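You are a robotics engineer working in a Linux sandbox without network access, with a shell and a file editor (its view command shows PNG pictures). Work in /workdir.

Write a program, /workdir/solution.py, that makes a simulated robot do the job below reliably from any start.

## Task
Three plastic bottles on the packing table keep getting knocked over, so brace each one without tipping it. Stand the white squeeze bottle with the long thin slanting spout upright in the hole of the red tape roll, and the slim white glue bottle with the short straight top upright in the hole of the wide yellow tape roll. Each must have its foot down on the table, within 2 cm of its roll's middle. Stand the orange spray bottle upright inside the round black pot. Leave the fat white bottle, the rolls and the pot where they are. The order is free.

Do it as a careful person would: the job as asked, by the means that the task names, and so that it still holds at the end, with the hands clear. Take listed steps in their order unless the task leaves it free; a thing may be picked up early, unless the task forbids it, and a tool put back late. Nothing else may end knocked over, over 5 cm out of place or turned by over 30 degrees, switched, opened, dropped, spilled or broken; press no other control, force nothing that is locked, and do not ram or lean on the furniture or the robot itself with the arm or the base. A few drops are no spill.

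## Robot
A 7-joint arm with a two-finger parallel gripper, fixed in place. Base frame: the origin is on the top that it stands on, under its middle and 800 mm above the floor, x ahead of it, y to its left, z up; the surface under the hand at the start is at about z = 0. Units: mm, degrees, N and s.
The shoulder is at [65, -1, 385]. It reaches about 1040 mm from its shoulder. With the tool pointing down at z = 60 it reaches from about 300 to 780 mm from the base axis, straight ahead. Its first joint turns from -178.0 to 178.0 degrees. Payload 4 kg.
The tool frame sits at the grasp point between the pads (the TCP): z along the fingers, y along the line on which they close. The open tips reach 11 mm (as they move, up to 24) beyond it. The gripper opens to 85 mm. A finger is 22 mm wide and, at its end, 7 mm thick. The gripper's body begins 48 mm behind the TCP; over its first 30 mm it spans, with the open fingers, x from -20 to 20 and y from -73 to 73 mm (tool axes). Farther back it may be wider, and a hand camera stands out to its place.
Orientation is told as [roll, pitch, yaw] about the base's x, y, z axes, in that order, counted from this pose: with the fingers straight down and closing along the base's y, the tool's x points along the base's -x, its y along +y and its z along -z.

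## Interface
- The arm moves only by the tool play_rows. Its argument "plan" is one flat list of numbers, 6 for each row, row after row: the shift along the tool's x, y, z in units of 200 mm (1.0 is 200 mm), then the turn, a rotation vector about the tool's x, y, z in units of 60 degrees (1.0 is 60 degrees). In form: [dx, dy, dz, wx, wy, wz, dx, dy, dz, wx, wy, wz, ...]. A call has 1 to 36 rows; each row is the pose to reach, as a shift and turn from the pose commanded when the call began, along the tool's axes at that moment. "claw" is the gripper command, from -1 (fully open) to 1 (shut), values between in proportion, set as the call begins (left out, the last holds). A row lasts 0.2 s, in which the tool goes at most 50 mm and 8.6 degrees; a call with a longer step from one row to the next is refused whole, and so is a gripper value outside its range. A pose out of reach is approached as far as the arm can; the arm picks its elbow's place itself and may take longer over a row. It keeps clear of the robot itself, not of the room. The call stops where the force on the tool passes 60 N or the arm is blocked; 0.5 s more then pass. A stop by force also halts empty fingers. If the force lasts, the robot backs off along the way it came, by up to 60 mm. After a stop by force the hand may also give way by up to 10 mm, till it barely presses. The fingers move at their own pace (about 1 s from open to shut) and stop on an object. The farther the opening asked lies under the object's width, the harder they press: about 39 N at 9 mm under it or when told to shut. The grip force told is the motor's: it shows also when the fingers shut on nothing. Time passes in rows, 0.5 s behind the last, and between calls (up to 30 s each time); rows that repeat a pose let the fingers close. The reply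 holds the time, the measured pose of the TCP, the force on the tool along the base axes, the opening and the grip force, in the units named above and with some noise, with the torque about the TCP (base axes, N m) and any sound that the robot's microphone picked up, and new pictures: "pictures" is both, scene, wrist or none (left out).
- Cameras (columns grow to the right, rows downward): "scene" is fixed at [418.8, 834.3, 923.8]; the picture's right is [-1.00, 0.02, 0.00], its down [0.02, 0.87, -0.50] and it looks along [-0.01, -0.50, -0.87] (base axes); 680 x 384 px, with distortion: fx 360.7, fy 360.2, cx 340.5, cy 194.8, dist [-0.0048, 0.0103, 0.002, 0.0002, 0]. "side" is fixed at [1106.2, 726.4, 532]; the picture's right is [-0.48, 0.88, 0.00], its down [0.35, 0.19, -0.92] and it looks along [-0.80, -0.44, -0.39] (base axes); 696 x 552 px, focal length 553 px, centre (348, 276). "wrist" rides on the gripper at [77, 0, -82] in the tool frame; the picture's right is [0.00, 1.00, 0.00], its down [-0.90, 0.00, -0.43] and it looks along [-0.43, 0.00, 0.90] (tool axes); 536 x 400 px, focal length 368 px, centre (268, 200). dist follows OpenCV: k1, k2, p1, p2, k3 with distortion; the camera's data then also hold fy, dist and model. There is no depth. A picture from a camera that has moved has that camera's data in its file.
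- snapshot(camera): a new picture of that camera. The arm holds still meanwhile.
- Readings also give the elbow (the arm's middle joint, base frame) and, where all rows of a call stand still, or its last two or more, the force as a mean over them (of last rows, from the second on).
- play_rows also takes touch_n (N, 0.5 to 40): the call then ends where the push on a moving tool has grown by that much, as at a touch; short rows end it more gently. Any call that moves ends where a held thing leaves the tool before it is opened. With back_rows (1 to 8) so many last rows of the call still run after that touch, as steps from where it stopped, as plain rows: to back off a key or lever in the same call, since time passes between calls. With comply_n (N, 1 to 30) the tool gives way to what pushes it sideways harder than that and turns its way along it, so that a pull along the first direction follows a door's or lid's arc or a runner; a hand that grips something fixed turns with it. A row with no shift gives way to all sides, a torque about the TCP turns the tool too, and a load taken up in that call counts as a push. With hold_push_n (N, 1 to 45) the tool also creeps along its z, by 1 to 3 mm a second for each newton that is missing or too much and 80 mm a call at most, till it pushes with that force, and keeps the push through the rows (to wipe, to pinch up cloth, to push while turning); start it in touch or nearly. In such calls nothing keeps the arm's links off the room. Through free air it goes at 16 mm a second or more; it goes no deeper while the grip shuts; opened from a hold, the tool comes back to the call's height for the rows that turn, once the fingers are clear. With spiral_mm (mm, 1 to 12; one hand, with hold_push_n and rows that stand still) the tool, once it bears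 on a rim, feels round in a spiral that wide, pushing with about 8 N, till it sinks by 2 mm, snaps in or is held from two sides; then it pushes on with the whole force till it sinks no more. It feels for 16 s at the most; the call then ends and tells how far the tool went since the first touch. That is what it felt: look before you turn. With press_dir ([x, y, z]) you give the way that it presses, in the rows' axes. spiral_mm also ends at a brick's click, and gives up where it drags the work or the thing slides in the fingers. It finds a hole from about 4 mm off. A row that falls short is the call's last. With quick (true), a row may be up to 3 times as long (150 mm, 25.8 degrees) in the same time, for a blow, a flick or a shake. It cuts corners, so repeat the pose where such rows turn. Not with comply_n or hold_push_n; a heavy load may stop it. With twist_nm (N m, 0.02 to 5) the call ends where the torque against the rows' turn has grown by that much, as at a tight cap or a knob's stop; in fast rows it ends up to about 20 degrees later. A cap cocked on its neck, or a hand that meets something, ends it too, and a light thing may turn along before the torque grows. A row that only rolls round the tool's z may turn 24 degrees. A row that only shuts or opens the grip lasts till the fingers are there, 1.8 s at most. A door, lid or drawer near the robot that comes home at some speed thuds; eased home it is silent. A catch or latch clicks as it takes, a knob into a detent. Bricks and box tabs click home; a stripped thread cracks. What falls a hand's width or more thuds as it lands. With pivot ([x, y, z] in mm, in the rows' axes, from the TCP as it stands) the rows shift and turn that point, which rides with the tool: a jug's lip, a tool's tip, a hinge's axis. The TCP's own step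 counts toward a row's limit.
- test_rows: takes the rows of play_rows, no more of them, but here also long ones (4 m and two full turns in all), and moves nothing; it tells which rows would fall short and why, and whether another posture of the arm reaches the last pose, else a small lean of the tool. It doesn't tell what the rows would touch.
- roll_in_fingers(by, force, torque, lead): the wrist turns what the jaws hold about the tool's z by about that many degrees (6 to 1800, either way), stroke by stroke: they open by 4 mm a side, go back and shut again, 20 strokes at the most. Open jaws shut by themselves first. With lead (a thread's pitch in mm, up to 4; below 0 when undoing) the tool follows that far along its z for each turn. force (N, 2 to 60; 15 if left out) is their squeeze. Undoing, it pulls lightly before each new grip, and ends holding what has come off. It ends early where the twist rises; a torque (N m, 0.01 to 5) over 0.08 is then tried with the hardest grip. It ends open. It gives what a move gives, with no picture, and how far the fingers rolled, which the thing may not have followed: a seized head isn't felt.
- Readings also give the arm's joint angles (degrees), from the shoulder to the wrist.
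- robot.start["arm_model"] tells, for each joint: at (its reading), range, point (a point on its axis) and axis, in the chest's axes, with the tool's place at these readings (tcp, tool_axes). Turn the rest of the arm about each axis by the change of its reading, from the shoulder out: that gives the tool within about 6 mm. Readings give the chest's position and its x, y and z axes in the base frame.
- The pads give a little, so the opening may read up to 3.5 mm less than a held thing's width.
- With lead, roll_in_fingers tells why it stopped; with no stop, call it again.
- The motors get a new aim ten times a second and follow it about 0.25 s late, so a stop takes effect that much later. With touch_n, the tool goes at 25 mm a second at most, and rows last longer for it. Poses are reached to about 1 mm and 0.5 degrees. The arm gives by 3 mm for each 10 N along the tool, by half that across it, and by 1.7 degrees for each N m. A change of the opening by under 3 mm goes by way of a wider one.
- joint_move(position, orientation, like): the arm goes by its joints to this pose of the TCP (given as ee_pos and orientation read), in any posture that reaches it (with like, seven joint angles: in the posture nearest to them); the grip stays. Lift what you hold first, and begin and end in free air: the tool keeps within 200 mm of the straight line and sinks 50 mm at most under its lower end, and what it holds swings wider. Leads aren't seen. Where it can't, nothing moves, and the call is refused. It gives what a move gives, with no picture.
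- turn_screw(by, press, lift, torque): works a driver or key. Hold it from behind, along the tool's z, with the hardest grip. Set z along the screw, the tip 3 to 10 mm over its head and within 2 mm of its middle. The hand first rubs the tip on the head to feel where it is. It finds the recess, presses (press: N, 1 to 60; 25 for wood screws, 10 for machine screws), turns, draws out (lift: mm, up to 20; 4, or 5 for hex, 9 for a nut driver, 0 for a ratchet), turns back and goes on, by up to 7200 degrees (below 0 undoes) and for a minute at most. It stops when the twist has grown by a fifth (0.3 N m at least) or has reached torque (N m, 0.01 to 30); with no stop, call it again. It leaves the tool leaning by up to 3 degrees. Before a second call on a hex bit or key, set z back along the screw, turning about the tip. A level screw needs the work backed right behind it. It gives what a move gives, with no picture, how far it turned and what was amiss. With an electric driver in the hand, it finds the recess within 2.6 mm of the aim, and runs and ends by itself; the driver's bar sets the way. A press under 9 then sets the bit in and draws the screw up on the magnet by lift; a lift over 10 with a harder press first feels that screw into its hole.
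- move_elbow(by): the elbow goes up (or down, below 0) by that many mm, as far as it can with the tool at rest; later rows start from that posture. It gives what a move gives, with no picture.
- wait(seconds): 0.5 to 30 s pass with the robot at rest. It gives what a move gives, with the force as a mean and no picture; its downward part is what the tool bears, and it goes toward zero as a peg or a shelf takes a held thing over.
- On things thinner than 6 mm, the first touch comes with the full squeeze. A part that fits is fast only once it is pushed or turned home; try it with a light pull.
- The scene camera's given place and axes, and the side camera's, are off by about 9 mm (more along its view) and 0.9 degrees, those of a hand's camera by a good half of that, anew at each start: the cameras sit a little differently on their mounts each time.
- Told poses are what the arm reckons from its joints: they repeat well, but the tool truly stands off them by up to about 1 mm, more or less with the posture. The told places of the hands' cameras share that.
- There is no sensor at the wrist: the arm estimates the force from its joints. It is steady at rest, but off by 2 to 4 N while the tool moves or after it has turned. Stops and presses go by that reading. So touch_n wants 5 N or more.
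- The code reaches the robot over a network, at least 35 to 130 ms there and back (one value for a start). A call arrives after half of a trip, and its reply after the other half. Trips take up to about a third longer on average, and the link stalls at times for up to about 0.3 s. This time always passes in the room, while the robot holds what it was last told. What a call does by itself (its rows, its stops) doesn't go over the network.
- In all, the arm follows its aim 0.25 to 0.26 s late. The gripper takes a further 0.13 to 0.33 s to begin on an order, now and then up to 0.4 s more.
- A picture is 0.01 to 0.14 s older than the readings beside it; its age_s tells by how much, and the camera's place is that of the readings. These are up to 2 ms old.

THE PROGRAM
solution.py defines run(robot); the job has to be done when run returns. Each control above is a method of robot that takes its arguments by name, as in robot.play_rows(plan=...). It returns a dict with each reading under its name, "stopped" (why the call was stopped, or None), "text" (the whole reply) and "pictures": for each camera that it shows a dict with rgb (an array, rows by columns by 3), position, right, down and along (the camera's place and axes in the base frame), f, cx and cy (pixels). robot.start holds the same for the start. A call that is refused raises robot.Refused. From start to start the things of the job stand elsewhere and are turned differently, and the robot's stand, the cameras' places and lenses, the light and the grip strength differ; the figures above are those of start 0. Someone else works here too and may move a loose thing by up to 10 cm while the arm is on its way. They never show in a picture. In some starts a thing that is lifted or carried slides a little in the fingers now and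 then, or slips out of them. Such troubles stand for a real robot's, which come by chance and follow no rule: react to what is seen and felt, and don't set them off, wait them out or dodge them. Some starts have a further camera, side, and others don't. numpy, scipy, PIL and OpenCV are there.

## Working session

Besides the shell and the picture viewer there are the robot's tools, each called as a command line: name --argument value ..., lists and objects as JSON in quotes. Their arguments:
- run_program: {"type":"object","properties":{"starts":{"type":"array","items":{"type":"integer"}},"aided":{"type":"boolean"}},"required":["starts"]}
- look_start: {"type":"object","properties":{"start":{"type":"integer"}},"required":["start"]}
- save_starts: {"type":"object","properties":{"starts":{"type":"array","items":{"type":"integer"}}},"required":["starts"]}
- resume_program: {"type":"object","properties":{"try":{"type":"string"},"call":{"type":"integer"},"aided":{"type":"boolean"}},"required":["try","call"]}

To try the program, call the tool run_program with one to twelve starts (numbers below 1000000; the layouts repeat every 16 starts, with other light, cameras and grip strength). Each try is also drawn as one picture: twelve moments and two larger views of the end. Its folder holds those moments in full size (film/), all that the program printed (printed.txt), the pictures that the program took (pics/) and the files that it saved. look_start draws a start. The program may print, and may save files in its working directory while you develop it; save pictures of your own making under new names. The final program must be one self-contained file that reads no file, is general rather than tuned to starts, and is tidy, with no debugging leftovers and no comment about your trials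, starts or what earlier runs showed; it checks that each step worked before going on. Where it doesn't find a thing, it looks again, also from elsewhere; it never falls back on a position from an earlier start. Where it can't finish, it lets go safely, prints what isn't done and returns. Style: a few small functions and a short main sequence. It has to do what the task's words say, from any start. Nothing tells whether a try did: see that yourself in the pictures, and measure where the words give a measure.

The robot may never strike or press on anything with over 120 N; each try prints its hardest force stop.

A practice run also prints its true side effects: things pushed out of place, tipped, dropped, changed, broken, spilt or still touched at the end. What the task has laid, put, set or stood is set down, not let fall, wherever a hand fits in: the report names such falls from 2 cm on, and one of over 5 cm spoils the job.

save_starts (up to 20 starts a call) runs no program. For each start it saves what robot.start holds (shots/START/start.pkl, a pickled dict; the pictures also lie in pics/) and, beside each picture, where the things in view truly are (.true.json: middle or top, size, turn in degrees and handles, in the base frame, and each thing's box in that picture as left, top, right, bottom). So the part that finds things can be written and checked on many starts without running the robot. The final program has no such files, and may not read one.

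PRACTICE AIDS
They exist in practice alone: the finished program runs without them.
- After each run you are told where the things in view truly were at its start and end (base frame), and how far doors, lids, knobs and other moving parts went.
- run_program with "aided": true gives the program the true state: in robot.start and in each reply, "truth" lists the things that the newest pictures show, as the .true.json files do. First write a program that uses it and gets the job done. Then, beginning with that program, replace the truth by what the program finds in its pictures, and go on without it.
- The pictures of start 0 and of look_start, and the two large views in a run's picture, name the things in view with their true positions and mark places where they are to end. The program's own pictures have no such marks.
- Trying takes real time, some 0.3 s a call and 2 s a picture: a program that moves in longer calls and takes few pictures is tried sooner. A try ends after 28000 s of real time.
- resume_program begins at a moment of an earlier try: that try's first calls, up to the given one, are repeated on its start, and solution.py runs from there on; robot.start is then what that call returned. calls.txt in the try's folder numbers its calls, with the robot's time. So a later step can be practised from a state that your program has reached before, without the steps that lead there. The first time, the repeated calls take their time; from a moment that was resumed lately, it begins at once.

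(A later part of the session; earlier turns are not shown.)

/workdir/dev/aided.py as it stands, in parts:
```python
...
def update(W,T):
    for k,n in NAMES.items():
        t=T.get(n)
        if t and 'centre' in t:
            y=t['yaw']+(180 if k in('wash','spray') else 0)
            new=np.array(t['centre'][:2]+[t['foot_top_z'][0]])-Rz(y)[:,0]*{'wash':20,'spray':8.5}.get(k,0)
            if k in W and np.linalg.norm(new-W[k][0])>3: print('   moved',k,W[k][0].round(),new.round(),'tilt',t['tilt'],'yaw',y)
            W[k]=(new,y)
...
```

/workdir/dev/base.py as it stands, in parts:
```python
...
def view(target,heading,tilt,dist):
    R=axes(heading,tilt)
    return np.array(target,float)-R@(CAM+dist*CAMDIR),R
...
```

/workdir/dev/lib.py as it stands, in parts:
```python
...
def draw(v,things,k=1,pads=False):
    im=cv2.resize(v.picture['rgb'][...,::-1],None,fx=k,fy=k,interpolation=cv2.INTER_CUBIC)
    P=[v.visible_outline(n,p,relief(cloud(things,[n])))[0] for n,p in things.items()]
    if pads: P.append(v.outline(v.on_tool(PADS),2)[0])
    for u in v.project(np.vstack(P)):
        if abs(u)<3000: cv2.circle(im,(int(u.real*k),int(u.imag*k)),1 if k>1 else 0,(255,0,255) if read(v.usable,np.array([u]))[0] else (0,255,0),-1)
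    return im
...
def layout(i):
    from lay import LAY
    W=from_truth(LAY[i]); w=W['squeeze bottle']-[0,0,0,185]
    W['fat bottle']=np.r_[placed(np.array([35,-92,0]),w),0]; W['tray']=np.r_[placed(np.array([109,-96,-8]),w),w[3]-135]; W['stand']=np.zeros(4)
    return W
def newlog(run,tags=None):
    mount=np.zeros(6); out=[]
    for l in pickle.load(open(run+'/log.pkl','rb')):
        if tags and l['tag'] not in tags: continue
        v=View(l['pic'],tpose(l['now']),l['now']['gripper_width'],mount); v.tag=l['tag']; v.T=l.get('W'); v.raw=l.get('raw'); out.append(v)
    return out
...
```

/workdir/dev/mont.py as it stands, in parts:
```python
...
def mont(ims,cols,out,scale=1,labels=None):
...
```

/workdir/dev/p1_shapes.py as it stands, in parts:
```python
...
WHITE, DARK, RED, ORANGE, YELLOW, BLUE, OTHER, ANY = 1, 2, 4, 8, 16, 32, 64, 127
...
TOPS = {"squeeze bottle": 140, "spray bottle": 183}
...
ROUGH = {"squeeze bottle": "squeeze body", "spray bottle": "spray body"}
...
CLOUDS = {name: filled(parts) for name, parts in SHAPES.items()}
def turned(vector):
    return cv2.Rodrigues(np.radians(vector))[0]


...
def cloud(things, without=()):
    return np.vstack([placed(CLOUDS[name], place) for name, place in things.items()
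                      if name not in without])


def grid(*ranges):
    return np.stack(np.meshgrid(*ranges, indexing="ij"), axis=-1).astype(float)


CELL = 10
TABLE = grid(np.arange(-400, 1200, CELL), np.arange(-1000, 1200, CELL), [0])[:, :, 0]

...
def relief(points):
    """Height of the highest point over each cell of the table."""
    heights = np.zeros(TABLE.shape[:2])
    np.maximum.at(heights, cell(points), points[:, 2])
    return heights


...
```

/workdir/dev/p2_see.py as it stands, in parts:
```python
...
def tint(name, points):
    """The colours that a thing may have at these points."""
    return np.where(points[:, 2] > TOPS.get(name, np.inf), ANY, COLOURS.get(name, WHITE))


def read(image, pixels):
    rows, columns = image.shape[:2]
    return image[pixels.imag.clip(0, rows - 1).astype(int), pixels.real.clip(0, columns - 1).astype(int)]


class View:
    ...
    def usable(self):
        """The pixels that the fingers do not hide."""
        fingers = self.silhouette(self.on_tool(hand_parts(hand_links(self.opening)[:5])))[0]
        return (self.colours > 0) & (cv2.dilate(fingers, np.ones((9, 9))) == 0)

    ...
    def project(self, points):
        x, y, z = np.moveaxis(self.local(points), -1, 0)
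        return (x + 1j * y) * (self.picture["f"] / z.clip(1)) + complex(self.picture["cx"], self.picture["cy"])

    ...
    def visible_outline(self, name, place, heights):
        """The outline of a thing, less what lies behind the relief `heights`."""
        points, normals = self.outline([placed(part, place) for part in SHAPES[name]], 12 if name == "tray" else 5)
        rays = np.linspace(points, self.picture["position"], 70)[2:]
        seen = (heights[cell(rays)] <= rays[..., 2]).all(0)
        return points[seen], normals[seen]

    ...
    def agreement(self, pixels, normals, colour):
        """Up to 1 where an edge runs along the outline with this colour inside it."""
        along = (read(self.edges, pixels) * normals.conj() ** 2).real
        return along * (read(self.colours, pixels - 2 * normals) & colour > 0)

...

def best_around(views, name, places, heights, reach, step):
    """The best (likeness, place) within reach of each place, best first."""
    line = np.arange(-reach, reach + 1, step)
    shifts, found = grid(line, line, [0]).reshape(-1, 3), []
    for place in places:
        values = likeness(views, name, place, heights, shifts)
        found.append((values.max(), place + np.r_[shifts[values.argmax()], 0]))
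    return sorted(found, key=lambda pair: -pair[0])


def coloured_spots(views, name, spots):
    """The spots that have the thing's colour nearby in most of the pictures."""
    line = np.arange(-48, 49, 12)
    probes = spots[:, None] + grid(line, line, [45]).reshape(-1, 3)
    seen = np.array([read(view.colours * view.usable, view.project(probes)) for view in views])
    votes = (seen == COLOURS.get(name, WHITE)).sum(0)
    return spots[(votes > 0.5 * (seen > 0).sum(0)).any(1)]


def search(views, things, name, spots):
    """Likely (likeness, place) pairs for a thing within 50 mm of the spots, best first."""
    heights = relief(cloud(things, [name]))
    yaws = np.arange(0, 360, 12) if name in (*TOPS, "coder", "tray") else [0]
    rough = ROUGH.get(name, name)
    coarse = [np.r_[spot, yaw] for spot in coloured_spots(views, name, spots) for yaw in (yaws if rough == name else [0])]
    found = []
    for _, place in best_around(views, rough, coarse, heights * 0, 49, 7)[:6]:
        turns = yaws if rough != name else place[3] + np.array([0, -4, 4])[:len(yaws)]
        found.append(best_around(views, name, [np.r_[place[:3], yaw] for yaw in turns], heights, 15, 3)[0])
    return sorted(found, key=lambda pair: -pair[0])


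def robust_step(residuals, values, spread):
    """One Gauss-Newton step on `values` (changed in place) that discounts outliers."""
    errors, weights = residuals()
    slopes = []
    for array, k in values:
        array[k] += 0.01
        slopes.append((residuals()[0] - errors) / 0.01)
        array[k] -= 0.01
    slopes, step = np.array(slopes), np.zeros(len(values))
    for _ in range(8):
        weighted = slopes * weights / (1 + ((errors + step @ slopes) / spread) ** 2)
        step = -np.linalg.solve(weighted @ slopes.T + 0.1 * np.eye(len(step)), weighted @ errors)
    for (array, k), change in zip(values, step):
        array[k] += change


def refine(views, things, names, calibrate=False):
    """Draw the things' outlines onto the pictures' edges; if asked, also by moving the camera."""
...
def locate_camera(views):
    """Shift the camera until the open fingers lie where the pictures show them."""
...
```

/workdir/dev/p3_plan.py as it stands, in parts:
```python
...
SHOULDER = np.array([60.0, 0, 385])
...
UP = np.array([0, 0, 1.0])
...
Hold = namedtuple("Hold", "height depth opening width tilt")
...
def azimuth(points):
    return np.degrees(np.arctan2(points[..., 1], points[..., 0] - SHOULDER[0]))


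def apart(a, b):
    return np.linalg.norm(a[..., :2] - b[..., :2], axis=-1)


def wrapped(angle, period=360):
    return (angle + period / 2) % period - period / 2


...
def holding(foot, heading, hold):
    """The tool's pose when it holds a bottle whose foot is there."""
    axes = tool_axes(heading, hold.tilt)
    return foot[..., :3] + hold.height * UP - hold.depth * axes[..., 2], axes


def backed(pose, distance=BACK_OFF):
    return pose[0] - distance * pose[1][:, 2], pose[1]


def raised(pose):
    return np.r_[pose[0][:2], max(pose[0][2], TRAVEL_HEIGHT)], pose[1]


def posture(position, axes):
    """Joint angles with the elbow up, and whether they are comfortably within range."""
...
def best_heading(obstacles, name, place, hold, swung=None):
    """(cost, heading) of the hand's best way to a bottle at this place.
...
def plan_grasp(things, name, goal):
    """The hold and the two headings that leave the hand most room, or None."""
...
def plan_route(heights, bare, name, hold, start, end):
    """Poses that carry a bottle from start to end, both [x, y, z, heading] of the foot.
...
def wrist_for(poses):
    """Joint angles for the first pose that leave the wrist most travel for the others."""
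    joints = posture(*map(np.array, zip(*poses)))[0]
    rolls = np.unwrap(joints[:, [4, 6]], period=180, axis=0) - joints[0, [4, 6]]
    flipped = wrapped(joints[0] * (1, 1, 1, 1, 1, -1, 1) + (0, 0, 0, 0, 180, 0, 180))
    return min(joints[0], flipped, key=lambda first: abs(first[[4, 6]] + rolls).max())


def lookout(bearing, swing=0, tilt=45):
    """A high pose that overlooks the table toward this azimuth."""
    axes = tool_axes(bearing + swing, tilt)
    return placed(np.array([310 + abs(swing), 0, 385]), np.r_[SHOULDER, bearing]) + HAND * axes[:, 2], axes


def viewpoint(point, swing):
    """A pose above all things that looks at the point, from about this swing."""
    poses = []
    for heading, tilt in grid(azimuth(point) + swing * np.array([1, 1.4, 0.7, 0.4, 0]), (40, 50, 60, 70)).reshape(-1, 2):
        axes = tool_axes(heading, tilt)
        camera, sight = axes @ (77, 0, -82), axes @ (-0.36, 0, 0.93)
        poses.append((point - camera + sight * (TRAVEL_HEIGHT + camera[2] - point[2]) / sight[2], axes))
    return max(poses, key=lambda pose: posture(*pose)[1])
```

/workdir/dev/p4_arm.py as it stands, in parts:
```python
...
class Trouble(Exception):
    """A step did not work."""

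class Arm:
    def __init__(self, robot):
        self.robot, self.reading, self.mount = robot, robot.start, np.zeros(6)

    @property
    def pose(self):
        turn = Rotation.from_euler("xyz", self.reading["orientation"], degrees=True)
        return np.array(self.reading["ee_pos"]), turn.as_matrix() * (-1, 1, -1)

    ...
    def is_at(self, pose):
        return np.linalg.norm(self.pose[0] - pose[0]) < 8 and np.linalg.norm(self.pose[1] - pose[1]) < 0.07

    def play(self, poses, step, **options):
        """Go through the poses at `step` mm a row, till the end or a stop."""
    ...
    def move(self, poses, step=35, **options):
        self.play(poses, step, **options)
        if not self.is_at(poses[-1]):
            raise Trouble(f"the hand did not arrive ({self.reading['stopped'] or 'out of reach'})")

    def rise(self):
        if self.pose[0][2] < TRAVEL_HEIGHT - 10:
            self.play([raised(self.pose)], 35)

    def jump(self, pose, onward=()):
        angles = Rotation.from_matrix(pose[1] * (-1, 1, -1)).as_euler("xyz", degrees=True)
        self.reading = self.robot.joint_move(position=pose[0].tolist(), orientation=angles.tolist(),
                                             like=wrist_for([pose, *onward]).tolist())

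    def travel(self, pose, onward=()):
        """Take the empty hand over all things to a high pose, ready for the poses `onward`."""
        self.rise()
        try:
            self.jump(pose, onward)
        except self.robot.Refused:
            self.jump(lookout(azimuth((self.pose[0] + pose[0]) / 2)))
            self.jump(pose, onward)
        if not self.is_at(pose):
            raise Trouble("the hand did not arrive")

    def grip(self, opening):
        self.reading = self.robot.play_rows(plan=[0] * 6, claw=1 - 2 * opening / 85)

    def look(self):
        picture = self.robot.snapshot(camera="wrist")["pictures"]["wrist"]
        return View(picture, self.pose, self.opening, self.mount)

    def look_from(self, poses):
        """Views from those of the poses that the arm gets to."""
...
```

View /workdir/start0/pics/000_scene.png

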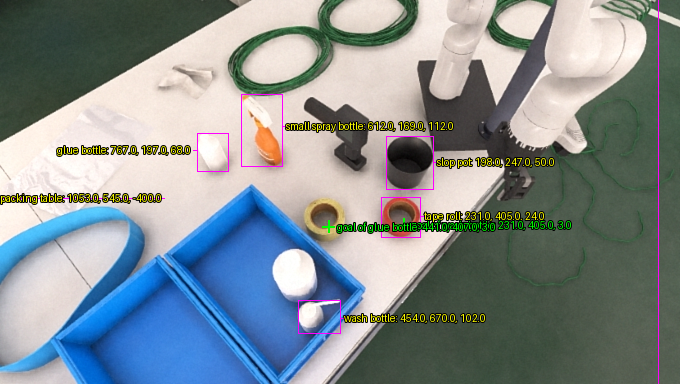

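View /workdir/start0/pics/000_side.png

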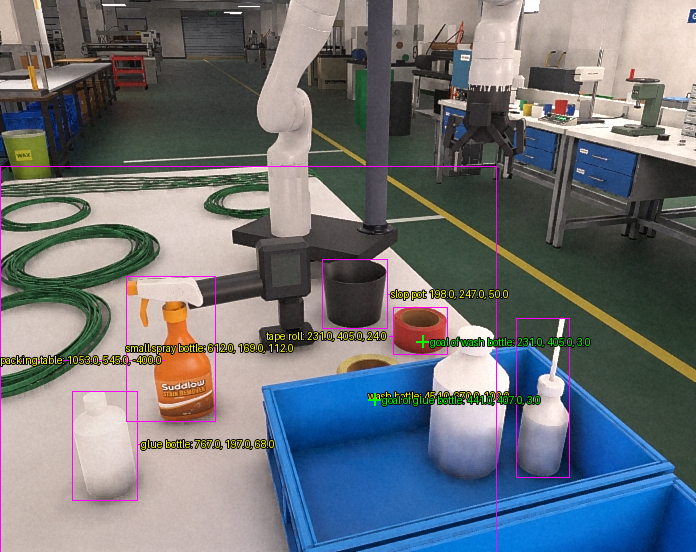

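```bash
cd /workdir/dev; cat t9.py t13.py t10.py mont.py; ls ../runs/009_start0 ../runs/009_start0/pics | head -80; cat ../runs/009_start0/full.txt | head -30 | cut -c1-260
```

```text
from lib import *
M={int(k.split('start')[1].split('/')[0]):v for k,v in pickle.load(open('mounts.pkl','rb')).items()}
SP=TABLE[::10,::10].reshape(-1,3); r=np.hypot(SP[:,0]-60,SP[:,1]); SP=SP[(r>200)&(r<1020)]
for run in sorted(glob.glob('../runs/009*'))[int(sys.argv[1])::2]:
    k=int(run.split('start')[1]); S=newlog(run,['survey']); T=layout(k); t=time.time()
    locate_camera(S); W={'stand':np.zeros(4)}; sc={}
    for n in ['red roll','yellow roll','pot','spray bottle','cal','fat bottle','tray','coder','squeeze bottle','glue bottle','cal']:
        if n=='cal': refine(S,W,[n for n in W if n not in('stand','tray','coder')],True); continue
        sp=SP+[0,0,8*(n in('fat bottle','squeeze bottle'))]
        if n=='tray': sp=grid(*[(-100,0,100)]*2,[-8]).reshape(-1,3)+W['fat bottle'][:3]
        f=search(S,W,n,sp); 
        if not f: continue
        W[n]=f[0][1]; sc[n]=(f[0][0],max([a for a,p in f if np.linalg.norm((p-W[n])[:2])>40]+[0]))
    print(k,len(S),'%.0fs'%(time.time()-t),(S[0].mount-M.get(k,0)).round(1),'\n  ',' '.join('%s %.0f/%.0f e%.1f%s|'%(n[:3],100*sc[n][0],100*sc[n][1],np.linalg.norm((W[n]-T[n])[:2]),' y%.0f'%((W[n][3]-T[n][3]+180)%360-180) if n[:2] in('sq','sp','co','tr') else '') if n in T else '%s %s|'%(n,W[n].round()) for n in sc))
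from lib import *
import itertools
for run in sorted(glob.glob('../runs/009*'))[int(sys.argv[1])::2]:
    k=int(run.split('start')[1]); V=newlog(run); S=[v for v in V if v.tag=='survey']; T=layout(k)
    if len(V)==len(S): continue
    locate_camera(S); W={n:p.copy() for n,p in T.items()}; C=list(itertools.takewhile(lambda v:'pre' not in v.tag,V))
    for _ in (0,1): refine(C,W,[n for n in W if n not in('stand','tray','coder')],True)
    print(k,'cal',[round(float(apart(W[n],T[n])),1) for n in W]); o=''
    for tag,g in itertools.groupby(V,lambda v:v.tag):
        g=list(g); n,_,kind=tag.rpartition(' ')
        if kind not in('look','pre','back'): continue
        TT=dict(T,**g[-1].T); TT['tray']=T['tray']
        for m in [n]+([x for x in('squeeze bottle','glue bottle','fat bottle') if x!=n] if n[:2] in('sq','gl') and kind=='look' else []):
            W={a:b.copy() for a,b in TT.items() if a!=n}; f=search(g,W,m,TT[n][None,:3]*[1,1,TT[n][2]>0]+[3,-10,0])
            if not f: o+=' %s:none'%m[:2]; continue
            W[m]=f[0][1]; refine(g,W,[m]); v=likeness(g,m,W[m],relief(cloud(W,[m])))[0]
            o+=(' |%s %s%d %.0f>%.0f e%.1f%s'%(n[:2],kind,len(g),100*f[0][0],100*v,apart(W[n],TT[n]),' y%.0f'%wrapped(W[n][3]-TT[n][3]) if n in TOPS else '')) if m==n else ' (%s %.0f)'%(m[:2],100*v)
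    print('  ',o)
from lib import *
ims=[]
for i in range(int(sys.argv[1]),16,2):
    W=layout(i)
    if 'pot' not in W: continue
    im=cv2.cvtColor(cv2.resize((255-relief(cloud(W)).clip(0,255)).astype(np.uint8),None,fx=4,fy=4,interpolation=0),cv2.COLOR_GRAY2BGR); o=''
    for n,h,col in (('squeeze bottle','red roll',(0,0,255)),('spray bottle','pot',(0,140,255)),('glue bottle','yellow roll',(255,0,0))):
        t=time.time(); goal=W[h]+[0,0,4*(h=='pot'),0]
        p=plan_grasp(W,n,goal)
        if not p: o+=' NONE|'; continue
        hold,pick,put=p; t1=time.time(); ob=cloud(W,[n]); H=relief(ob)
        r=plan_route(H,ndimage.distance_transform_edt(H==0)>5,underside(n,0 if n[1]=='p' else W[n][3]-pick,hold),hold,np.r_[W[n][:3],pick],np.r_[goal[:3],put],25)
        q,ok=posture(np.array([x[0] for x in r]),np.array([x[1] for x in r]))
        ps=holding(W[n],pick,hold)
        o+=' t%d d%d %d>%d rel%d cl%.0f/%.0f/%.0f z%d %s q5 %d>%d q7 %d>%d|'%(hold.tilt,hold.depth,pick-azimuth(W[n]),put-azimuth(goal),wrapped(W[n][3]-pick),clearance(ob,ps,hold.opening),clearance(placed(CLOUDS[n],W[n]),ps,hold.opening),clearance(ob,holding(goal,put,hold),hold.opening),max(x[0][2] for x in r)-hold.height,'' if ok.all() else 'UNREACH',*np.unwrap(q[:,4],period=360)[[0,-1]],*np.unwrap(q[:,6],period=360)[[0,-1]])
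        f=lambda P:tuple(((P[:2]-TABLE[0,0,:2])/2.5+2).astype(int)[::-1].tolist())
        for k,(P,R) in enumerate(r):
            cv2.circle(im,f(P),2 if P[2]-hold.height<45 else 4,col,-1)
            if k in(0,len(r)//2,len(r)-1): cv2.line(im,f(P),f(P-HAND*R[:,2]),col,1)
        W[n]=np.r_[goal[:3],W[n][3]-pick+put]
    print(i,o,'%.0f+%.0f'%(t1-t,time.time()-t1)); ims.append(im[120:580,(330 if i!=14 else 130):][:,:450][::-1,::-1])
mont(ims,4,f'../v/t10_{sys.argv[1]}.png')
import cv2,numpy as np,sys
def mont(ims,cols,out,scale=1,labels=None):
    ims=[cv2.imread(i) if isinstance(i,str) else i for i in ims]
    ims=[cv2.resize(i,None,fx=scale,fy=scale,interpolation=cv2.INTER_AREA if scale<1 else cv2.INTER_CUBIC) for i in ims]
    h=max(i.shape[0] for i in ims);w=max(i.shape[1] for i in ims)
    R=(len(ims)+cols-1)//cols
    M=np.zeros((R*h,cols*w,3),np.uint8)
    for k,i in enumerate(ims):
        i=i.copy()
        if i.ndim==2:i=cv2.cvtColor(i,cv2.COLOR_GRAY2BGR)
        if labels: cv2.putText(i,str(labels[k]),(3,16),0,0.55,(0,0,255),2)
        M[k//cols*h:k//cols*h+i.shape[0],k%cols*w:k%cols*w+i.shape[1]]=i
    cv2.imwrite(out,M)
../runs/009_start0:
calls.txt
film
film.png
full.txt
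log.pkl
pics
printed.txt
solution.py

../runs/009_start0/pics:
000_scene.json
000_scene.png
000_side.json
000_side.png
000_wrist.json
000_wrist.png
005_wrist.json
005_wrist.png
008_wrist.json
008_wrist.png
011_wrist.json
011_wrist.png
014_wrist.json
014_wrist.png
017_wrist.json
017_wrist.png
019_wrist.json
019_wrist.png
022_wrist.json
022_wrist.png
024_wrist.json
024_wrist.png
027_wrist.json
027_wrist.png
029_wrist.json
029_wrist.png
038_wrist.json
038_wrist.png
041_wrist.json
041_wrist.png
044_wrist.json
044_wrist.png
048_wrist.json
048_wrist.png
052_wrist.json
052_wrist.png
055_wrist.json
055_wrist.png
058_wrist.json
058_wrist.png
062_wrist.json
062_wrist.png
071_wrist.json
071_wrist.png
074_wrist.json
074_wrist.png
077_wrist.json
077_wrist.png
081_wrist.json
081_wrist.png
084_wrist.json
084_wrist.png
087_wrist.json
087_wrist.png
090_wrist.json
090_wrist.png
094_wrist.json
094_wrist.png
097_wrist.json
097_wrist.png
100_wrist.json
100_wrist.png
103_wrist.json
103_wrist.png
105_wrist.json
105_wrist.png
109_wrist.json
109_wrist.png
112_wrist.json
play_rows 1.0 [80.3, 452.6, 370.3] [82.5, 21.7, -6.9, 86.4, 2.7, 72.0, 90.2] [-0.5, 0.4, -0.4] 85.1 0.1 None {"joints allow a turn about the tool's z of": [0.0, -140.0]}
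joint_move 3.3 [164.9, 426.7, 483.6] [64.9, 7.7, 2.6, 87.9, -20.3, 74.1, 64.3] [-1.1, 1.3, 1.3] 85.1 0.0 None {}
joint_move 10.7 [464.7, 170.6, 482.8] [36.7, 7.8, 0.8, 88.0, 19.7, 73.7, -63.4] [-2.0, 1.0, 1.8] 85.1 0.2 None {}
joint_move 18.0 [467.0, 166.4, 483.2] [7.1, 7.8, -2.1, 88.0, -19.3, 73.5, 63.6] [-2.0, 0.5, 2.5] 85.1 0.0 None {}
joint_move 25.3 [435.8, -228.1, 483.3] [-15.2, 7.9, 3.5, 87.8, 19.3, 73.8, -62.9] [-1.8, 0.9, 1.7] 85.1 0.0 None {}
joint_move 32.7 [433.8, -231.0, 483.3] [-43.1, 7.7, 2.4, 88.0, -20.2, 74.0, 64.6] [-1.9, 0.2, 2.4] 85.1 0.1 None {}
joint_move 36.8 [434.1, -374.1, 550.7] [-38.4, -0.4, 6.9, 96.8, -0.3, 38.8, 0.6] [-1.9, 1.0, 3.0] 85.1 0.1 None {}
joint_move 39.0 [563.7, -162.5, 550.9] [-23.8, -0.1, -5.8, 96.6, 0.1, 38.5, 0.1] [-2.1, 0.8, 4.2] 85.1 0.0 None {}
joint_move 41.1 [582.4, 83.1, 551.1] [-9.2, 0.2, -18.3, 96.3, 0.6, 38.6, -0.4] [-0.6, -0.4, 2.4] 85.1 0.0 None {}
joint_move 44.0 [487.3, 310.7, 551.4] [5.0, 0.5, -30.7, 96.0, -0.1, 38.6, 0.2] [-2.4, 0.4, 2.8] 85.1 0.1 None {}
joint_move 47.5 [300.3, 471.1, 551.2] [19.7, 1.2, -43.4, 95.4, 0.9, 38.9, -0.2] [-1.8, 1.1, 2.1] 85.1 0.2 None {}
joint_move 50.9 [183.4, 514.7, 551.4] [27.5, 1.6, -49.8, 95.3, 2.8, 38.9, -1.9] [-1.3, 1.1, 2.1] 85.1 0.2 None {}
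joint_move 58.4 [321.8, 285.1, 370.0] [16.6, 19.5, -2.2, 104.0, -38.1, 74.9, 124.6] [-1.3, 1.3, 0.6] 85.1 0.1 None {}
joint_move 69.8 [326.5, 676.0, 370.2] [84.9, 62.3, 3.6, 22.8, 36.8, 90.9, -83.1] [-1.7, 1.6, 2.6] 85.1 0.0 None {}
joint_move 79.1 [544.3, 541.4, 369.8] [31.6, 62.4, -4.1, 22.7, -36.0, 90.9, 83.1] [-0.5, 0.6, 0.4] 85.1 0.1 None {}
joint_move 94.6 [378.4, 669.9, 370.3] [85.7, 60.5, -3.6, 48.2, -108.1, -80.2, 73.6] [-1.3, 0.6, 2.3] 85.1 0.1 None {}
play_rows 96.5 [378.7, 668.5, 173.0] [86.5, 77.1, -1.5, 49.4, -105.1, -74.1, 56.8] [-3.1, 1.4, 3.4] 48.5 0.1 None {"joints allow a turn about the tool's z of": [240.0, -120.0]}
play_rows 98.5 [461.4, 672.4, 139.7] [80.3, 82.4, 1.1, 42.8, -104.1, -67.5, 60.0] [-1.5, 1.8, 3.3] 48.5 0.1 None {"joints allow a turn about the tool's z of": [240.0, -110.0]}
play_rows 99.9 [461.4, 671.5, 139.2] [80.3, 82.3, 1.1, 43.3, -104.0, -67.3, 59.5] [-1.2, 0.5, 3.5] 30.0 38.9 None {'mean force': [-1.64, 0.75, 3.34], "joints allow a turn about the tool's z of": [240.0, -110.0]}
play_rows 107.6 [242.6, 400.4, 249.5] [29.5, 55.5, -5.9, 88.4, 133.6, -86.4, -32.1] [-0.2, 1.2, -1.7] 30.0 38.5 None {"joints allow a turn about the tool's z of": [160.0, -240.0]}
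play_rows 109.0 [242.5, 400.7, 195.7] [29.4, 61.9, -5.8, 87.5, 133.3, -83.2, -27.7] [0.3, 0.9, -1.1] 30.0 38.7 None {"joints allow a turn about the tool's z of": [160.0, -230.0]}
play_rows 112.7 [243.7, 400.1, 131.0] [30.0, 69.6, -5.1, 84.1, 133.7, -80.5, -24.1] [-0.9, 0.1, 0.7] 30.0 38.9 stopped in row 8: the force on the tool changed by as much as was asked; the commanded pose now lies on the row's line, as far along as the tool got 
play_rows 114.0 [243.7, 400.1, 130.9] [30.0, 69.6, -5.1, 84.1, 133.7, -80.5, -24.1] [-0.5, 0.9, -0.6] 48.5 0.1 None {'mean force': [-0.62, 0.28, -0.18], "joints allow a turn about the tool's z of": [160.0, -230.0]}
play_rows 116.0 [320.0, 367.2, 166.6] [25.0, 68.7, -2.3, 74.0, 137.6, -92.1, -28.2] [0.3, 0.5, 0.2] 48.5 0.1 None {"joints allow a turn about the tool's z of": [160.0, -230.0]}
play_rows 118.2 [319.5, 367.6, 370.1] [24.7, 49.1, -2.9, 73.5, 134.7, -106.2, -42.7] [0.3, 0.4, -0.6] 48.5 0.1 None {"joints allow a turn about the tool's z of": [140.0, -250.0]}
joint_move 127.2 [257.8, 490.0, 551.5] [54.8, 0.0, -13.0, 96.6, -0.3, 38.4, 0.4] [-1.3, -0.1, 2.0] 48.5 0.0 None {}
joint_move 135.2 [275.2, 118.3, 369.6] [-9.0, 10.0, 0.6, 117.7, -29.5, 82.1, 142.7] [-1.2, 0.3, -1.2] 48.5 0.0 None {}
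play_rows 136.8 [275.3, 118.3, 369.6] [-9.0, 10.0, 0.6, 117.7, -29.5, 82.1, 142.7] [-1.1, 0.1, -0.7] 85.1 0.0 None {'mean force': [-1.08, -0.04, -0.97], "joints allow a turn about the tool's z of": [320.0, -30.0]}
joint_move 150.6 [494.4, 276.6, 370.1] [55.7, 31.3, 1.4, 84.4, 40.6, 74.6, -111.4] [-2.4, -1.3, 2.8] 85.1 0.0 None {}
joint_move 162.8 [574.9, 28.4, 369.9] [-19.3, 31.1, 0.1, 84.8, -41.2, 74.6, 112.1] [-1.0, 0.2, 1.2] 85.1 0.1 None {}
```

```bash
cd /workdir/dev; export OMP_NUM_THREADS=1 OPENBLAS_NUM_THREADS=1; cat > t14.py <<'E'
from lib import *
import itertools
def plain(view,name,place,heights,reach=4):
    line=np.arange(-reach,reach+.1,1); shifts=grid(line,line,[0]).reshape(-1,3)
    points,normals=view.visible_outline(name,place,heights)
    pixels=view.project(points+shifts[:,None]); usable=read(view.usable,pixels)
    v=(view.agreement(pixels,normals,tint(name,points))*usable).sum(1)/(usable.sum(1)+5)
    return v.max(),usable.sum(1)[v.argmax()]
rng=np.random.default_rng(0); J={"squeeze bottle":"red roll","spray bottle":"pot","glue bottle":"yellow roll"}; ims=[]
for run in sorted(glob.glob('../runs/009*'))[int(sys.argv[1])::2]:
    k=int(run.split('start')[1]); V=newlog(run); S=[v for v in V if v.tag=='survey']; T=layout(k)
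    if len(V)==len(S): continue
    locate_camera(S); W={n:p.copy() for n,p in T.items()}; C=list(itertools.takewhile(lambda v:'pre' not in v.tag,V))
    for _ in (0,1): refine(C,W,[n for n in W if n not in('stand','tray','coder')],True)
    o=''
    for v in V:
        n,_,kind=v.tag.rpartition(' ')
        if kind not in('pre','held','over'): continue
        TT=dict(T,**v.T); TT['tray']=T['tray']; m=J[n] if kind=='over' else n
        H=relief(cloud(TT,[n,m])); a,c=plain(v,m,TT[m],H)
        f=[plain(v,m,TT[m]+rng.uniform(20,60)*np.r_[np.cos(t),np.sin(t),0,0],H)[0] for t in np.arange(0,6.28,.4)]
        o+=' %s %s %.0f/%.0f n%d|'%(m[:2],kind,100*a,100*max(f),c)
        if k==2 or k==0 and len(ims)<9: ims.append(draw(v,{m:TT[m],'stand':np.zeros(4)}))
    print(k,o)
if ims: mont(ims[:9],3,f'../v/t14_{sys.argv[1]}.png',0.8)
E
python t14.py 0 & python t14.py 1; wait; ls ../v/t14*
```

```text
0  sq pre 76/16 n88| sq held 53/46 n27| re over 0/4 n17| sp pre 41/15 n96| sp held 51/12 n22| po over 37/11 n53| gl pre 86/24 n99| gl held 63/45 n38| ye over 0/0 n42|
3  sq pre 67/25 n102| sq held 61/28 n22| re over 0/0 n1| sq pre 81/17 n114| sq held 81/23 n34| re over 41/6 n32| sp pre 52/16 n154| sp held 67/27 n23| po over 0/0 n0| gl pre 80/20 n99| gl held 64/14 n32| ye over 78/21 n36|
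1  sq pre 54/19 n129| sq held 62/42 n22| re over 0/0 n0| sq pre 55/19 n100| sq held 50/38 n61| re over 14/3 n21| sp pre 50/18 n97| sp held 58/34 n20| po over 30/8 n52| gl pre 85/26 n97| gl held 67/19 n32| ye over 0/0 n47|
12  sq pre 61/19 n92| sq held 58/39 n25| re over 0/0 n18| sp pre 51/23 n106| sp held 64/15 n22| po over 0/17 n26| gl pre 89/22 n98| gl held 60/36 n42| ye over 0/0 n48|
2  sq pre 72/16 n95| sq held 62/46 n18| re over 0/0 n19| sp pre 56/13 n164| sp held 65/30 n25| po over 21/27 n13| gl pre 86/19 n97| gl held 75/9 n30| ye over 0/0 n39|
4  sq pre 72/17 n86| sq held 55/41 n18| re over 0/0 n17| sp pre 45/16 n97| sp held 61/19 n18| po over 32/12 n53| gl pre 92/25 n98| gl held 76/16 n28| ye over 0/0 n38|
9  sq pre 61/21 n112| sq held 47/23 n26| re over 0/21 n16| sp pre 41/18 n88| sp held 60/16 n18| po over 34/8 n54| gl pre 83/21 n99| gl held 67/28 n34| ye over 46/22 n10| gl pre 82/24 n97| gl held 69/25 n34| ye over 0/0 n52|
../v/t14_0.png
../v/t14_1.png
```

View /workdir/v/t14_0.png

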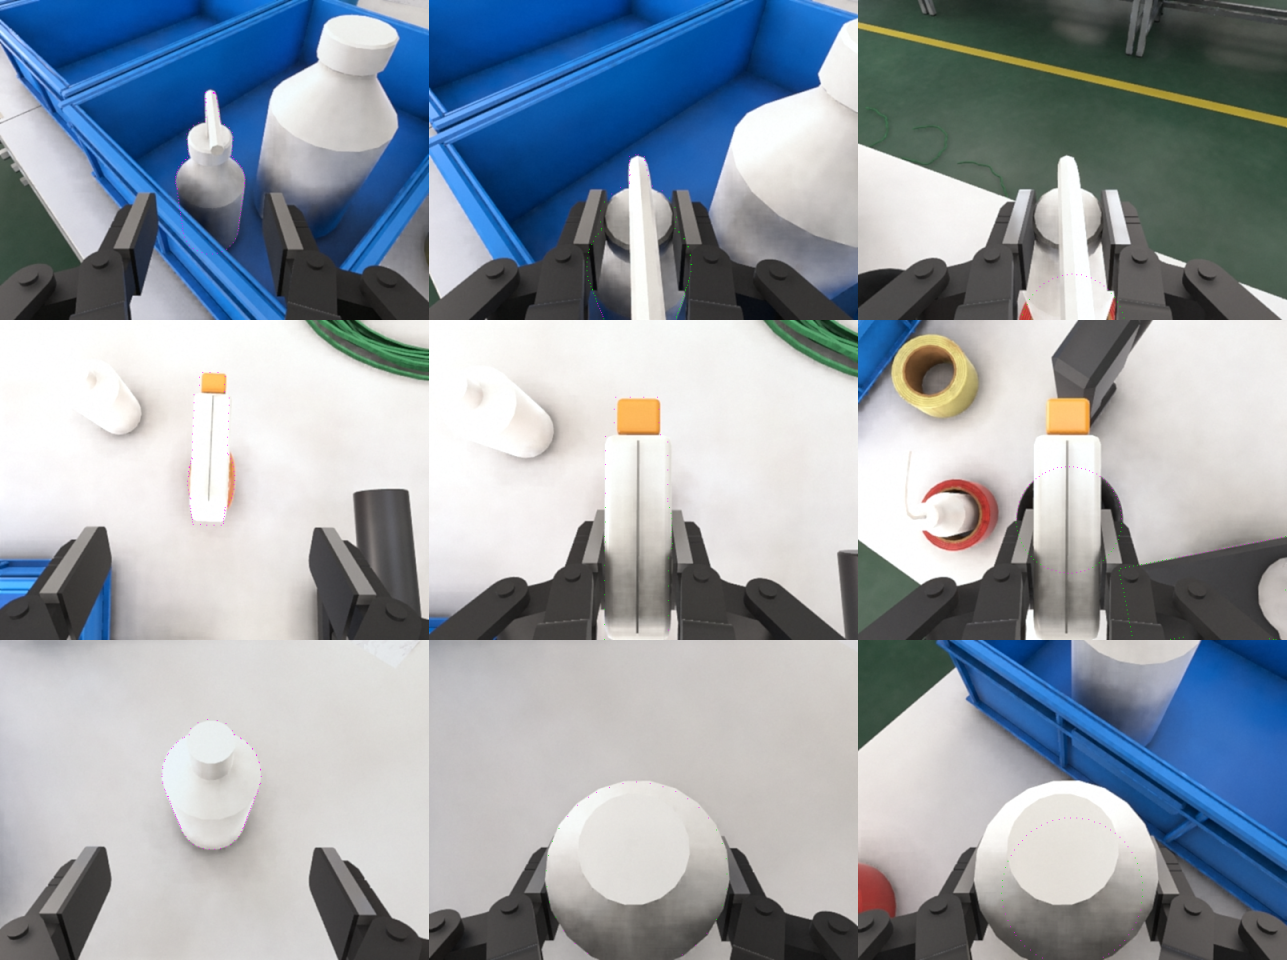

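```bash
cd /workdir/dev; mkdir -p old; cp p[1-4]_*.py old/; python - <<'E'
import re
def sub(f,a,b):
    s=open(f).read(); assert s.count(a)==1,(f,a); open(f,'w').write(s.replace(a,b))
s=open('p2_see.py').read()
a=s.index('def search('); b=s.index('def robust_step')
s=s[:a]+'''def settle(views, name, place, heights):
    """The best (likeness, place) close to a rough place."""
    yaws = YAWS if name in TOPS else place[3] + np.array([0, -4, 4])
    return best_around(views, name, [np.r_[place[:3], yaw] for yaw in yaws], heights, 15, 3)[0]


def search(views, name, spots, heights):
    """Likely (likeness, place) pairs for a thing within 50 mm of the spots, best first."""
    rough = ROUGH.get(name, name)
    coarse = [np.r_[spot, yaw] for spot in spots for yaw in (YAWS if rough in ("coder", "tray") else [0])]
    best = best_around(views, rough, coarse, 0 * heights, 49, 7)[:6]
    return best_first(settle(views, name, place, heights) for _, place in best)


def still_there(view, name, place, heights):
    """Whether one close picture shows the thing within a few mm of its place."""
    points, normals = view.visible_outline(name, place, heights)
    pixels = view.project(points + square(5, 1)[:, None])
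    usable = read(view.usable, pixels)
    agreeing = view.agreement(pixels, normals, tint(name, points)) * usable
    return (agreeing.sum(1) > 0.3 * (usable.sum(1) + 5)).any()


'''+s[b:]
open('p2_see.py','w').write(s)
sub('p2_see.py','''def best_around(views, name, places, heights, reach, step):
    """The best (likeness, place) within reach of each place, best first."""
    line = np.arange(-reach, reach + 1, step)
    shifts, found = grid(line, line, [0]).reshape(-1, 3), []
''','''def best_first(pairs):
    return sorted(pairs, key=lambda pair: -pair[0])


def best_around(views, name, places, heights, reach, step):
    """The best (likeness, place) within reach of each place, best first."""
    shifts, found = square(reach, step), []
''')
sub('p2_see.py','''    return sorted(found, key=lambda pair: -pair[0])
''','''    return best_first(found)
''')
sub('p2_see.py','''    line = np.arange(-48, 49, 12)
    probes = spots[:, None] + grid(line, line, [45]).reshape(-1, 3)
''','''    probes = spots[:, None] + square(48, 12) + (0, 0, 45)
''')
sub('p1_shapes.py','''CELL = 10
''','''def square(reach, step):
    """Level shifts of up to `reach` each way."""
    line = np.arange(-reach, reach + 1, step)
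    return grid(line, line, [0]).reshape(-1, 3)


YAWS = np.arange(0, 360, 12)
CELL = 10
''')
sub('p3_plan.py','np.array([310 + abs(swing), 0, 385])','np.array([360, 0, 385])')
sub('p3_plan.py','''    poses = []
    for heading, tilt in grid(azimuth(point) + swing * np.array([1, 1.4, 0.7, 0.4, 0]), (40, 50, 60, 70)).reshape(-1, 2):
''','''    headings, poses = azimuth(point) + swing * np.array([1, 1.4, 0.7, 0.4, 0]), []
    for heading, tilt in grid(headings, (40, 50, 60, 70, 30, 20, 10)).reshape(-1, 2):
''')
sub('p3_plan.py','''def lookout(''','''def swung_in(pose):
    """The pose turned about the first joint until the arm is well clear of the robot's post."""
    turn = turned((0, 0, min(0, 70.0 - posture(*pose)[0][0])))
    return SHOULDER + turn @ (pose[0] - SHOULDER), turn @ pose[1]


def lookout(''')
s=open('p4_arm.py').read()
a=s.index('    def rise('); b=s.index('    def grip(')
s=s[:a]+'''    def rise(self):
        above = raised(self.pose)
        if not self.is_at(swung_in(above)):
            self.play([above, swung_in(above)], 35)

    def jump(self, pose, onward=()):
        angles = Rotation.from_matrix(pose[1] * (-1, 1, -1)).as_euler("xyz", degrees=True)
        self.reading = self.robot.joint_move(position=pose[0].tolist(), orientation=angles.tolist(),
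                                             like=wrist_for([pose, *onward]).tolist())

    def travel(self, pose, onward=()):
        """Take the empty hand over all things to a high pose, ready for the poses `onward`."""
        self.rise()
        try:
            self.jump(swung_in(pose), onward)
        except self.robot.Refused:
            self.jump(swung_in(lookout(azimuth((self.pose[0] + pose[0]) / 2))))
            self.jump(swung_in(pose), onward)
        if not self.is_at(pose):
            self.move([pose])

'''+s[b:]
open('p4_arm.py','w').write(s)
E
cat > p5_table.py <<'E'
# ---------------------------------------------------------------- the things on the table

# The things in the order in which they are sought, with the likeness that makes each sure.
SURE = {"red roll": 0.25, "yellow roll": 0.25, "pot": 0.25, "spray bottle": 0.2, "glue bottle": 0.38,
        "fat bottle": 0.33, "tray": 0.15, "squeeze bottle": 0.25, "coder": 0.2}
HOLDERS = {"squeeze bottle": "red roll", "spray bottle": "pot", "glue bottle": "yellow roll"}
SPOTS = np.array([spot for spot in TABLE[::10, ::10].reshape(-1, 3) if 200 < apart(spot, SHOULDER) < 1020])


class Table:
    """Where the things stand, as far as the pictures tell."""

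    def __init__(self, arm):
        self.arm, self.things = arm, {"stand": np.zeros(4)}
        self.overview, self.close_ups, self.sweeps = [], {}, 0

    def heights(self, without):
        return relief(cloud(self.things, [without]))

    def on_floor(self, place):
        """The place at the height at which a bottle stands there: in the tray, the pot or neither."""
        tray, pot = (self.things.get(name, np.full(4, 1e4)) for name in ("tray", "pot"))
        in_tray = (abs((place[:3] - tray[:3]) @ turned((0, 0, tray[3]))) < (125, 190, 50)).all()
        return np.r_[place[:2], 8 * in_tray + 4 * (apart(place, pot) < 40), place[3:]]

    def bare(self, without):
        """For each cell, how far the white table top is free all round it."""
        seen = np.array([read(view.colours * view.usable, view.project(TABLE)) for view in self.overview])
        white = (seen == WHITE).sum(0) > 0.4 * (seen > 0).sum(0)
        return CELL * ndimage.distance_transform_edt(white & (self.heights(without) == 0))

    def sweep(self):
        """Look over the whole table, each time from other places."""
        bearings, swing = np.linspace(70 - 5 * (self.sweeps % 3), -42, 5), 60 * (-1) ** self.sweeps
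        self.overview = self.arm.look_from([lookout(bearing, swing, 22) for bearing in bearings[:4]]
                                           + [lookout(bearing) for bearing in bearings[::-1]])
        self.sweeps += 1

    def vacant(self, name, found):
        """Those of the (likeness, place) pairs that do not put a bottle where another stands."""
        others = [place for other, place in self.things.items() if other != name and "bottle" in other]
        return [(value, place) for value, place in found
                if "bottle" not in name or all(apart(place, other) > 45 for other in others)]

    def candidates(self, name):
        """Places where the overview seems to show the thing, the likeliest first."""
        spots = coloured_spots(self.overview, name, SPOTS)
        if name == "tray" and "fat bottle" in self.things:
            spots = spots[apart(spots, self.things["fat bottle"]) < 190]
        return [place for _, place in self.vacant(name, search(self.overview, name, spots, self.heights(name)))]

    def inspect(self, name, guess):
        """Look closely at a place, and note where the thing stands if it is near."""
        views = self.arm.look_from([viewpoint(guess[:3] + 60 * UP, swing) for swing in (-60, 60)])
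        heights = self.heights(name)
        found = search(views, name, guess[:3] + square(100, 100), heights) + [settle(views, name, guess, heights)]
        for value, place in best_first(self.vacant(name, found))[:1]:
            if value > SURE[name]:
                self.things[name] = self.on_floor(place) if "bottle" in name else place
                self.close_ups[name] = views
                refine(views, self.things, [name])
                return True
        return False

    def find(self, name):
        """Measure a thing's place anew; where it has gone, search the table for it."""
        if name in self.things and self.inspect(name, self.things.pop(name)):
            return
        for again in (False, True, True):
            if again:
                self.sweep()
            if any(self.inspect(name, place) for place in self.candidates(name)[:3]):
                return
        raise Trouble(f"the {name} is nowhere to be seen")

    def survey(self):
        """Find all things, and with their help how the camera sits on the hand."""
        self.sweep()
        locate_camera(self.overview)
        holders = {name: place for name in HOLDERS.values() for place in self.candidates(name)[:1]}
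        self.things.update(holders)
        refine(self.overview, self.things, holders, calibrate=True)
        for name in SURE:
            with suppress(Trouble):
                self.find(name)
        exact = [name for name in self.close_ups if name not in ("tray", "coder")]
        for _ in range(2):
            refine(sum(self.close_ups.values(), self.overview), self.things, exact, calibrate=True)

    def is_braced(self, name):
        self.find(HOLDERS[name])
        self.find(name)
        return apart(self.things[name], self.things[HOLDERS[name]]) < (30 if name == "spray bottle" else 20)


E
cat > p6_job.py <<'E'
# ---------------------------------------------------------------- the job

def check_hold(arm, hold):
    if abs(arm.opening - hold.width) > 7:
        raise Trouble("the fingers do not hold the bottle as they should")


def let_go(arm, hold):
    arm.grip(hold.opening)
    arm.play([backed(arm.pose)], 15)


def reach_for(arm, table, name, hold, grasp, route):
    arm.travel(raised(backed(grasp)), [backed(grasp), grasp, *route])
    arm.move([backed(grasp)], claw=claw_for(hold.opening))
    if not still_there(arm.look(), name, table.things[name], table.heights(name)):
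        raise Trouble("the bottle is not where it was")


def set_down(arm, foot, heading, hold, rim):
    """Lower the bottle past the rim until its foot bears."""
    arm.move([holding(foot + (rim + 18) * UP, heading, hold)], 25)
    check_hold(arm, hold)
    arm.play([holding(foot - 25 * UP, heading, hold)], 10, touch_n=7)
    check_hold(arm, hold)
    if arm.pose[0][2] > holding(foot, heading, hold)[0][2] + 30:
        raise Trouble("the bottle does not go down")


def park(arm, table, name, hold):
    """Stand a bottle that cannot go into its holder on the nearest bare spot."""
    position, axes = arm.pose
    here = np.r_[position + hold.depth * axes[:, 2], np.degrees(np.arctan2(axes[0, 1], -axes[1, 1]))]
    by_spout = arm.opening < 12
    lowering = Hold(165, 5, hold.opening, arm.opening, hold.tilt + 20) if by_spout else hold._replace(width=arm.opening)
    bare, obstacles = table.bare(name), cloud(table.things, [name])
    for spot in sorted(TABLE[::3, ::3][bare[::3, ::3] > 80], key=lambda spot: apart(spot, here)):
        cost, heading = best_heading(obstacles, name, spot, lowering._replace(height=hold.height), wrapped(here[3] - azimuth(here)))
        if cost < 5:
            arm.move(plan_route(table.heights(name), bare > 50, name, hold, here, np.r_[spot, heading]), 30)
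            set_down(arm, spot, heading, lowering, 12)
            if by_spout:
                arm.grip(hold.opening)
                arm.play([holding(spot - 35 * UP, heading, lowering)], 10)
            return


def transfer(arm, table, name):
    goal = table.on_floor(table.things[HOLDERS[name]])[:3]
    plan = plan_grasp(table.things, name, goal)
    if plan is None:
        raise Trouble("the hand has no room")
    hold, pick, put = plan
    place = table.things[name]
    grasp = holding(place, pick, hold)
    route = plan_route(table.heights(name), table.bare(name) > 50, name, hold, np.r_[place[:3], pick], np.r_[goal, put])
    reach_for(arm, table, name, hold, grasp, route)
    try:
        arm.move([grasp], 15)
        arm.grip(47 if name == "glue bottle" else 0)
        check_hold(arm, hold)
        arm.move(route, 30)
        check_hold(arm, hold)
        set_down(arm, goal, put, hold, CLOUDS[HOLDERS[name]][:, 2].max())
    except (Trouble, arm.robot.Refused):
        if arm.opening > 2 and arm.reading["finger_force"] > 10 and arm.pose[0][2] > grasp[0][2] + 5:
            park(arm, table, name, hold)
        raise
    finally:
        table.things[name] = table.on_floor(np.r_[backed(arm.pose, -hold.depth)[0], place[3] + put - pick])
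        let_go(arm, hold)


def brace(arm, table, name):
    """Work until the bottle is seen upright in its holder; tell whether it is."""
    for _ in range(6):
        try:
            if table.is_braced(name):
                return True
            transfer(arm, table, name)
        except (Trouble, arm.robot.Refused) as trouble:
            print(f"{name}: {trouble}")
            if name not in table.things or HOLDERS[name] not in table.things:
                break
    return False


def run(robot):
    arm = Arm(robot)
    table = Table(arm)
    table.survey()
    for name in HOLDERS:
        brace(arm, table, name)
    undone = [name for name in HOLDERS if not brace(arm, table, name)]
    arm.rise()
    print("Not done: " + ", ".join(f"{name} into {HOLDERS[name]}" for name in undone) if undone else "All three bottles are braced.")
E
python - <<'E'
s=open('p4_arm.py').read()
s=s.replace("claw=1 - 2 * opening / 85)","claw=claw_for(opening))").replace('''class Arm:''','''def claw_for(opening):
    return 1 - 2 * opening / 85


class Arm:''')
open('p4_arm.py','w').write(s)
E
cat > spy.py <<'E'


# ---- practice logging only (not part of the final program)
import pickle, time, traceback
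LOG=[]; F=open('full.txt','w')
def note(*a): print(*a,file=F,flush=True)
class Spy:
    def __init__(s,r): s.r=r; s.start=r.start; s.Refused=r.Refused; s.now=r.start; s.n=0
    def __getattr__(s,n):
        def f(**k):
            s.n+=1
            try: r=getattr(s.r,n)(**k)
            except s.Refused as e: note(s.n,'REFUSED',n,np.round(k.get('like',0)),s.now['joint angles'],str(e)[:200]); raise
            if n=='snapshot': LOG.append(dict(pic=r['pictures']['wrist'],now=s.now,tag=TAG[-1],n=s.n)); note(s.n,'snap',len(LOG)-1)
            else: s.now=r; note(s.n,n[:4],*[r[k] for k in('time_s','ee_pos','joint angles','ft_force','gripper_width','finger_force')],(r['stopped'] or '')[:70])
            return r
        return f
TAG=['']
def traced(owner,n,show):
    g=getattr(owner,n) if owner else globals()[n]
    def f(*a,**k):
        TAG.append(n+' '+' '.join(x for x in a if isinstance(x,str))); t=time.process_time()
        try: r=g(*a,**k)
        finally: tag=TAG.pop()
        note('#',tag,show(a,r),'%.1fs'%(time.process_time()-t)); return r
    setattr(owner,n,f) if owner else globals().__setitem__(n,f)
np.set_printoptions(suppress=True,precision=1,linewidth=250)
traced(Table,'vacant',lambda a,r:[(round(100*v),p.round().tolist()) for v,p in best_first(r)[:4]])
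traced(Table,'inspect',lambda a,r:(r,[a[0].things.get(k) for k in a[0].things if a[1] in k]))
traced(Table,'sweep',lambda a,r:len(a[0].overview))
traced(Table,'survey',lambda a,r:({k:v.round(1).tolist() for k,v in a[0].things.items()},a[0].arm.mount.round(2).tolist()))
for n in('still_there','plan_grasp','park','reach_for'): traced(None,n,lambda a,r:r)
job=run
def run(robot):
    try: job(Spy(robot))
    except Exception: print(traceback.format_exc()[-600:])
    pickle.dump(LOG,open('log.pkl','wb'))
E
cat p[1-9]_*.py spy.py > ../solution.py; cd /tmp; python /workdir/solution.py && echo ok
```

```text
ok
```

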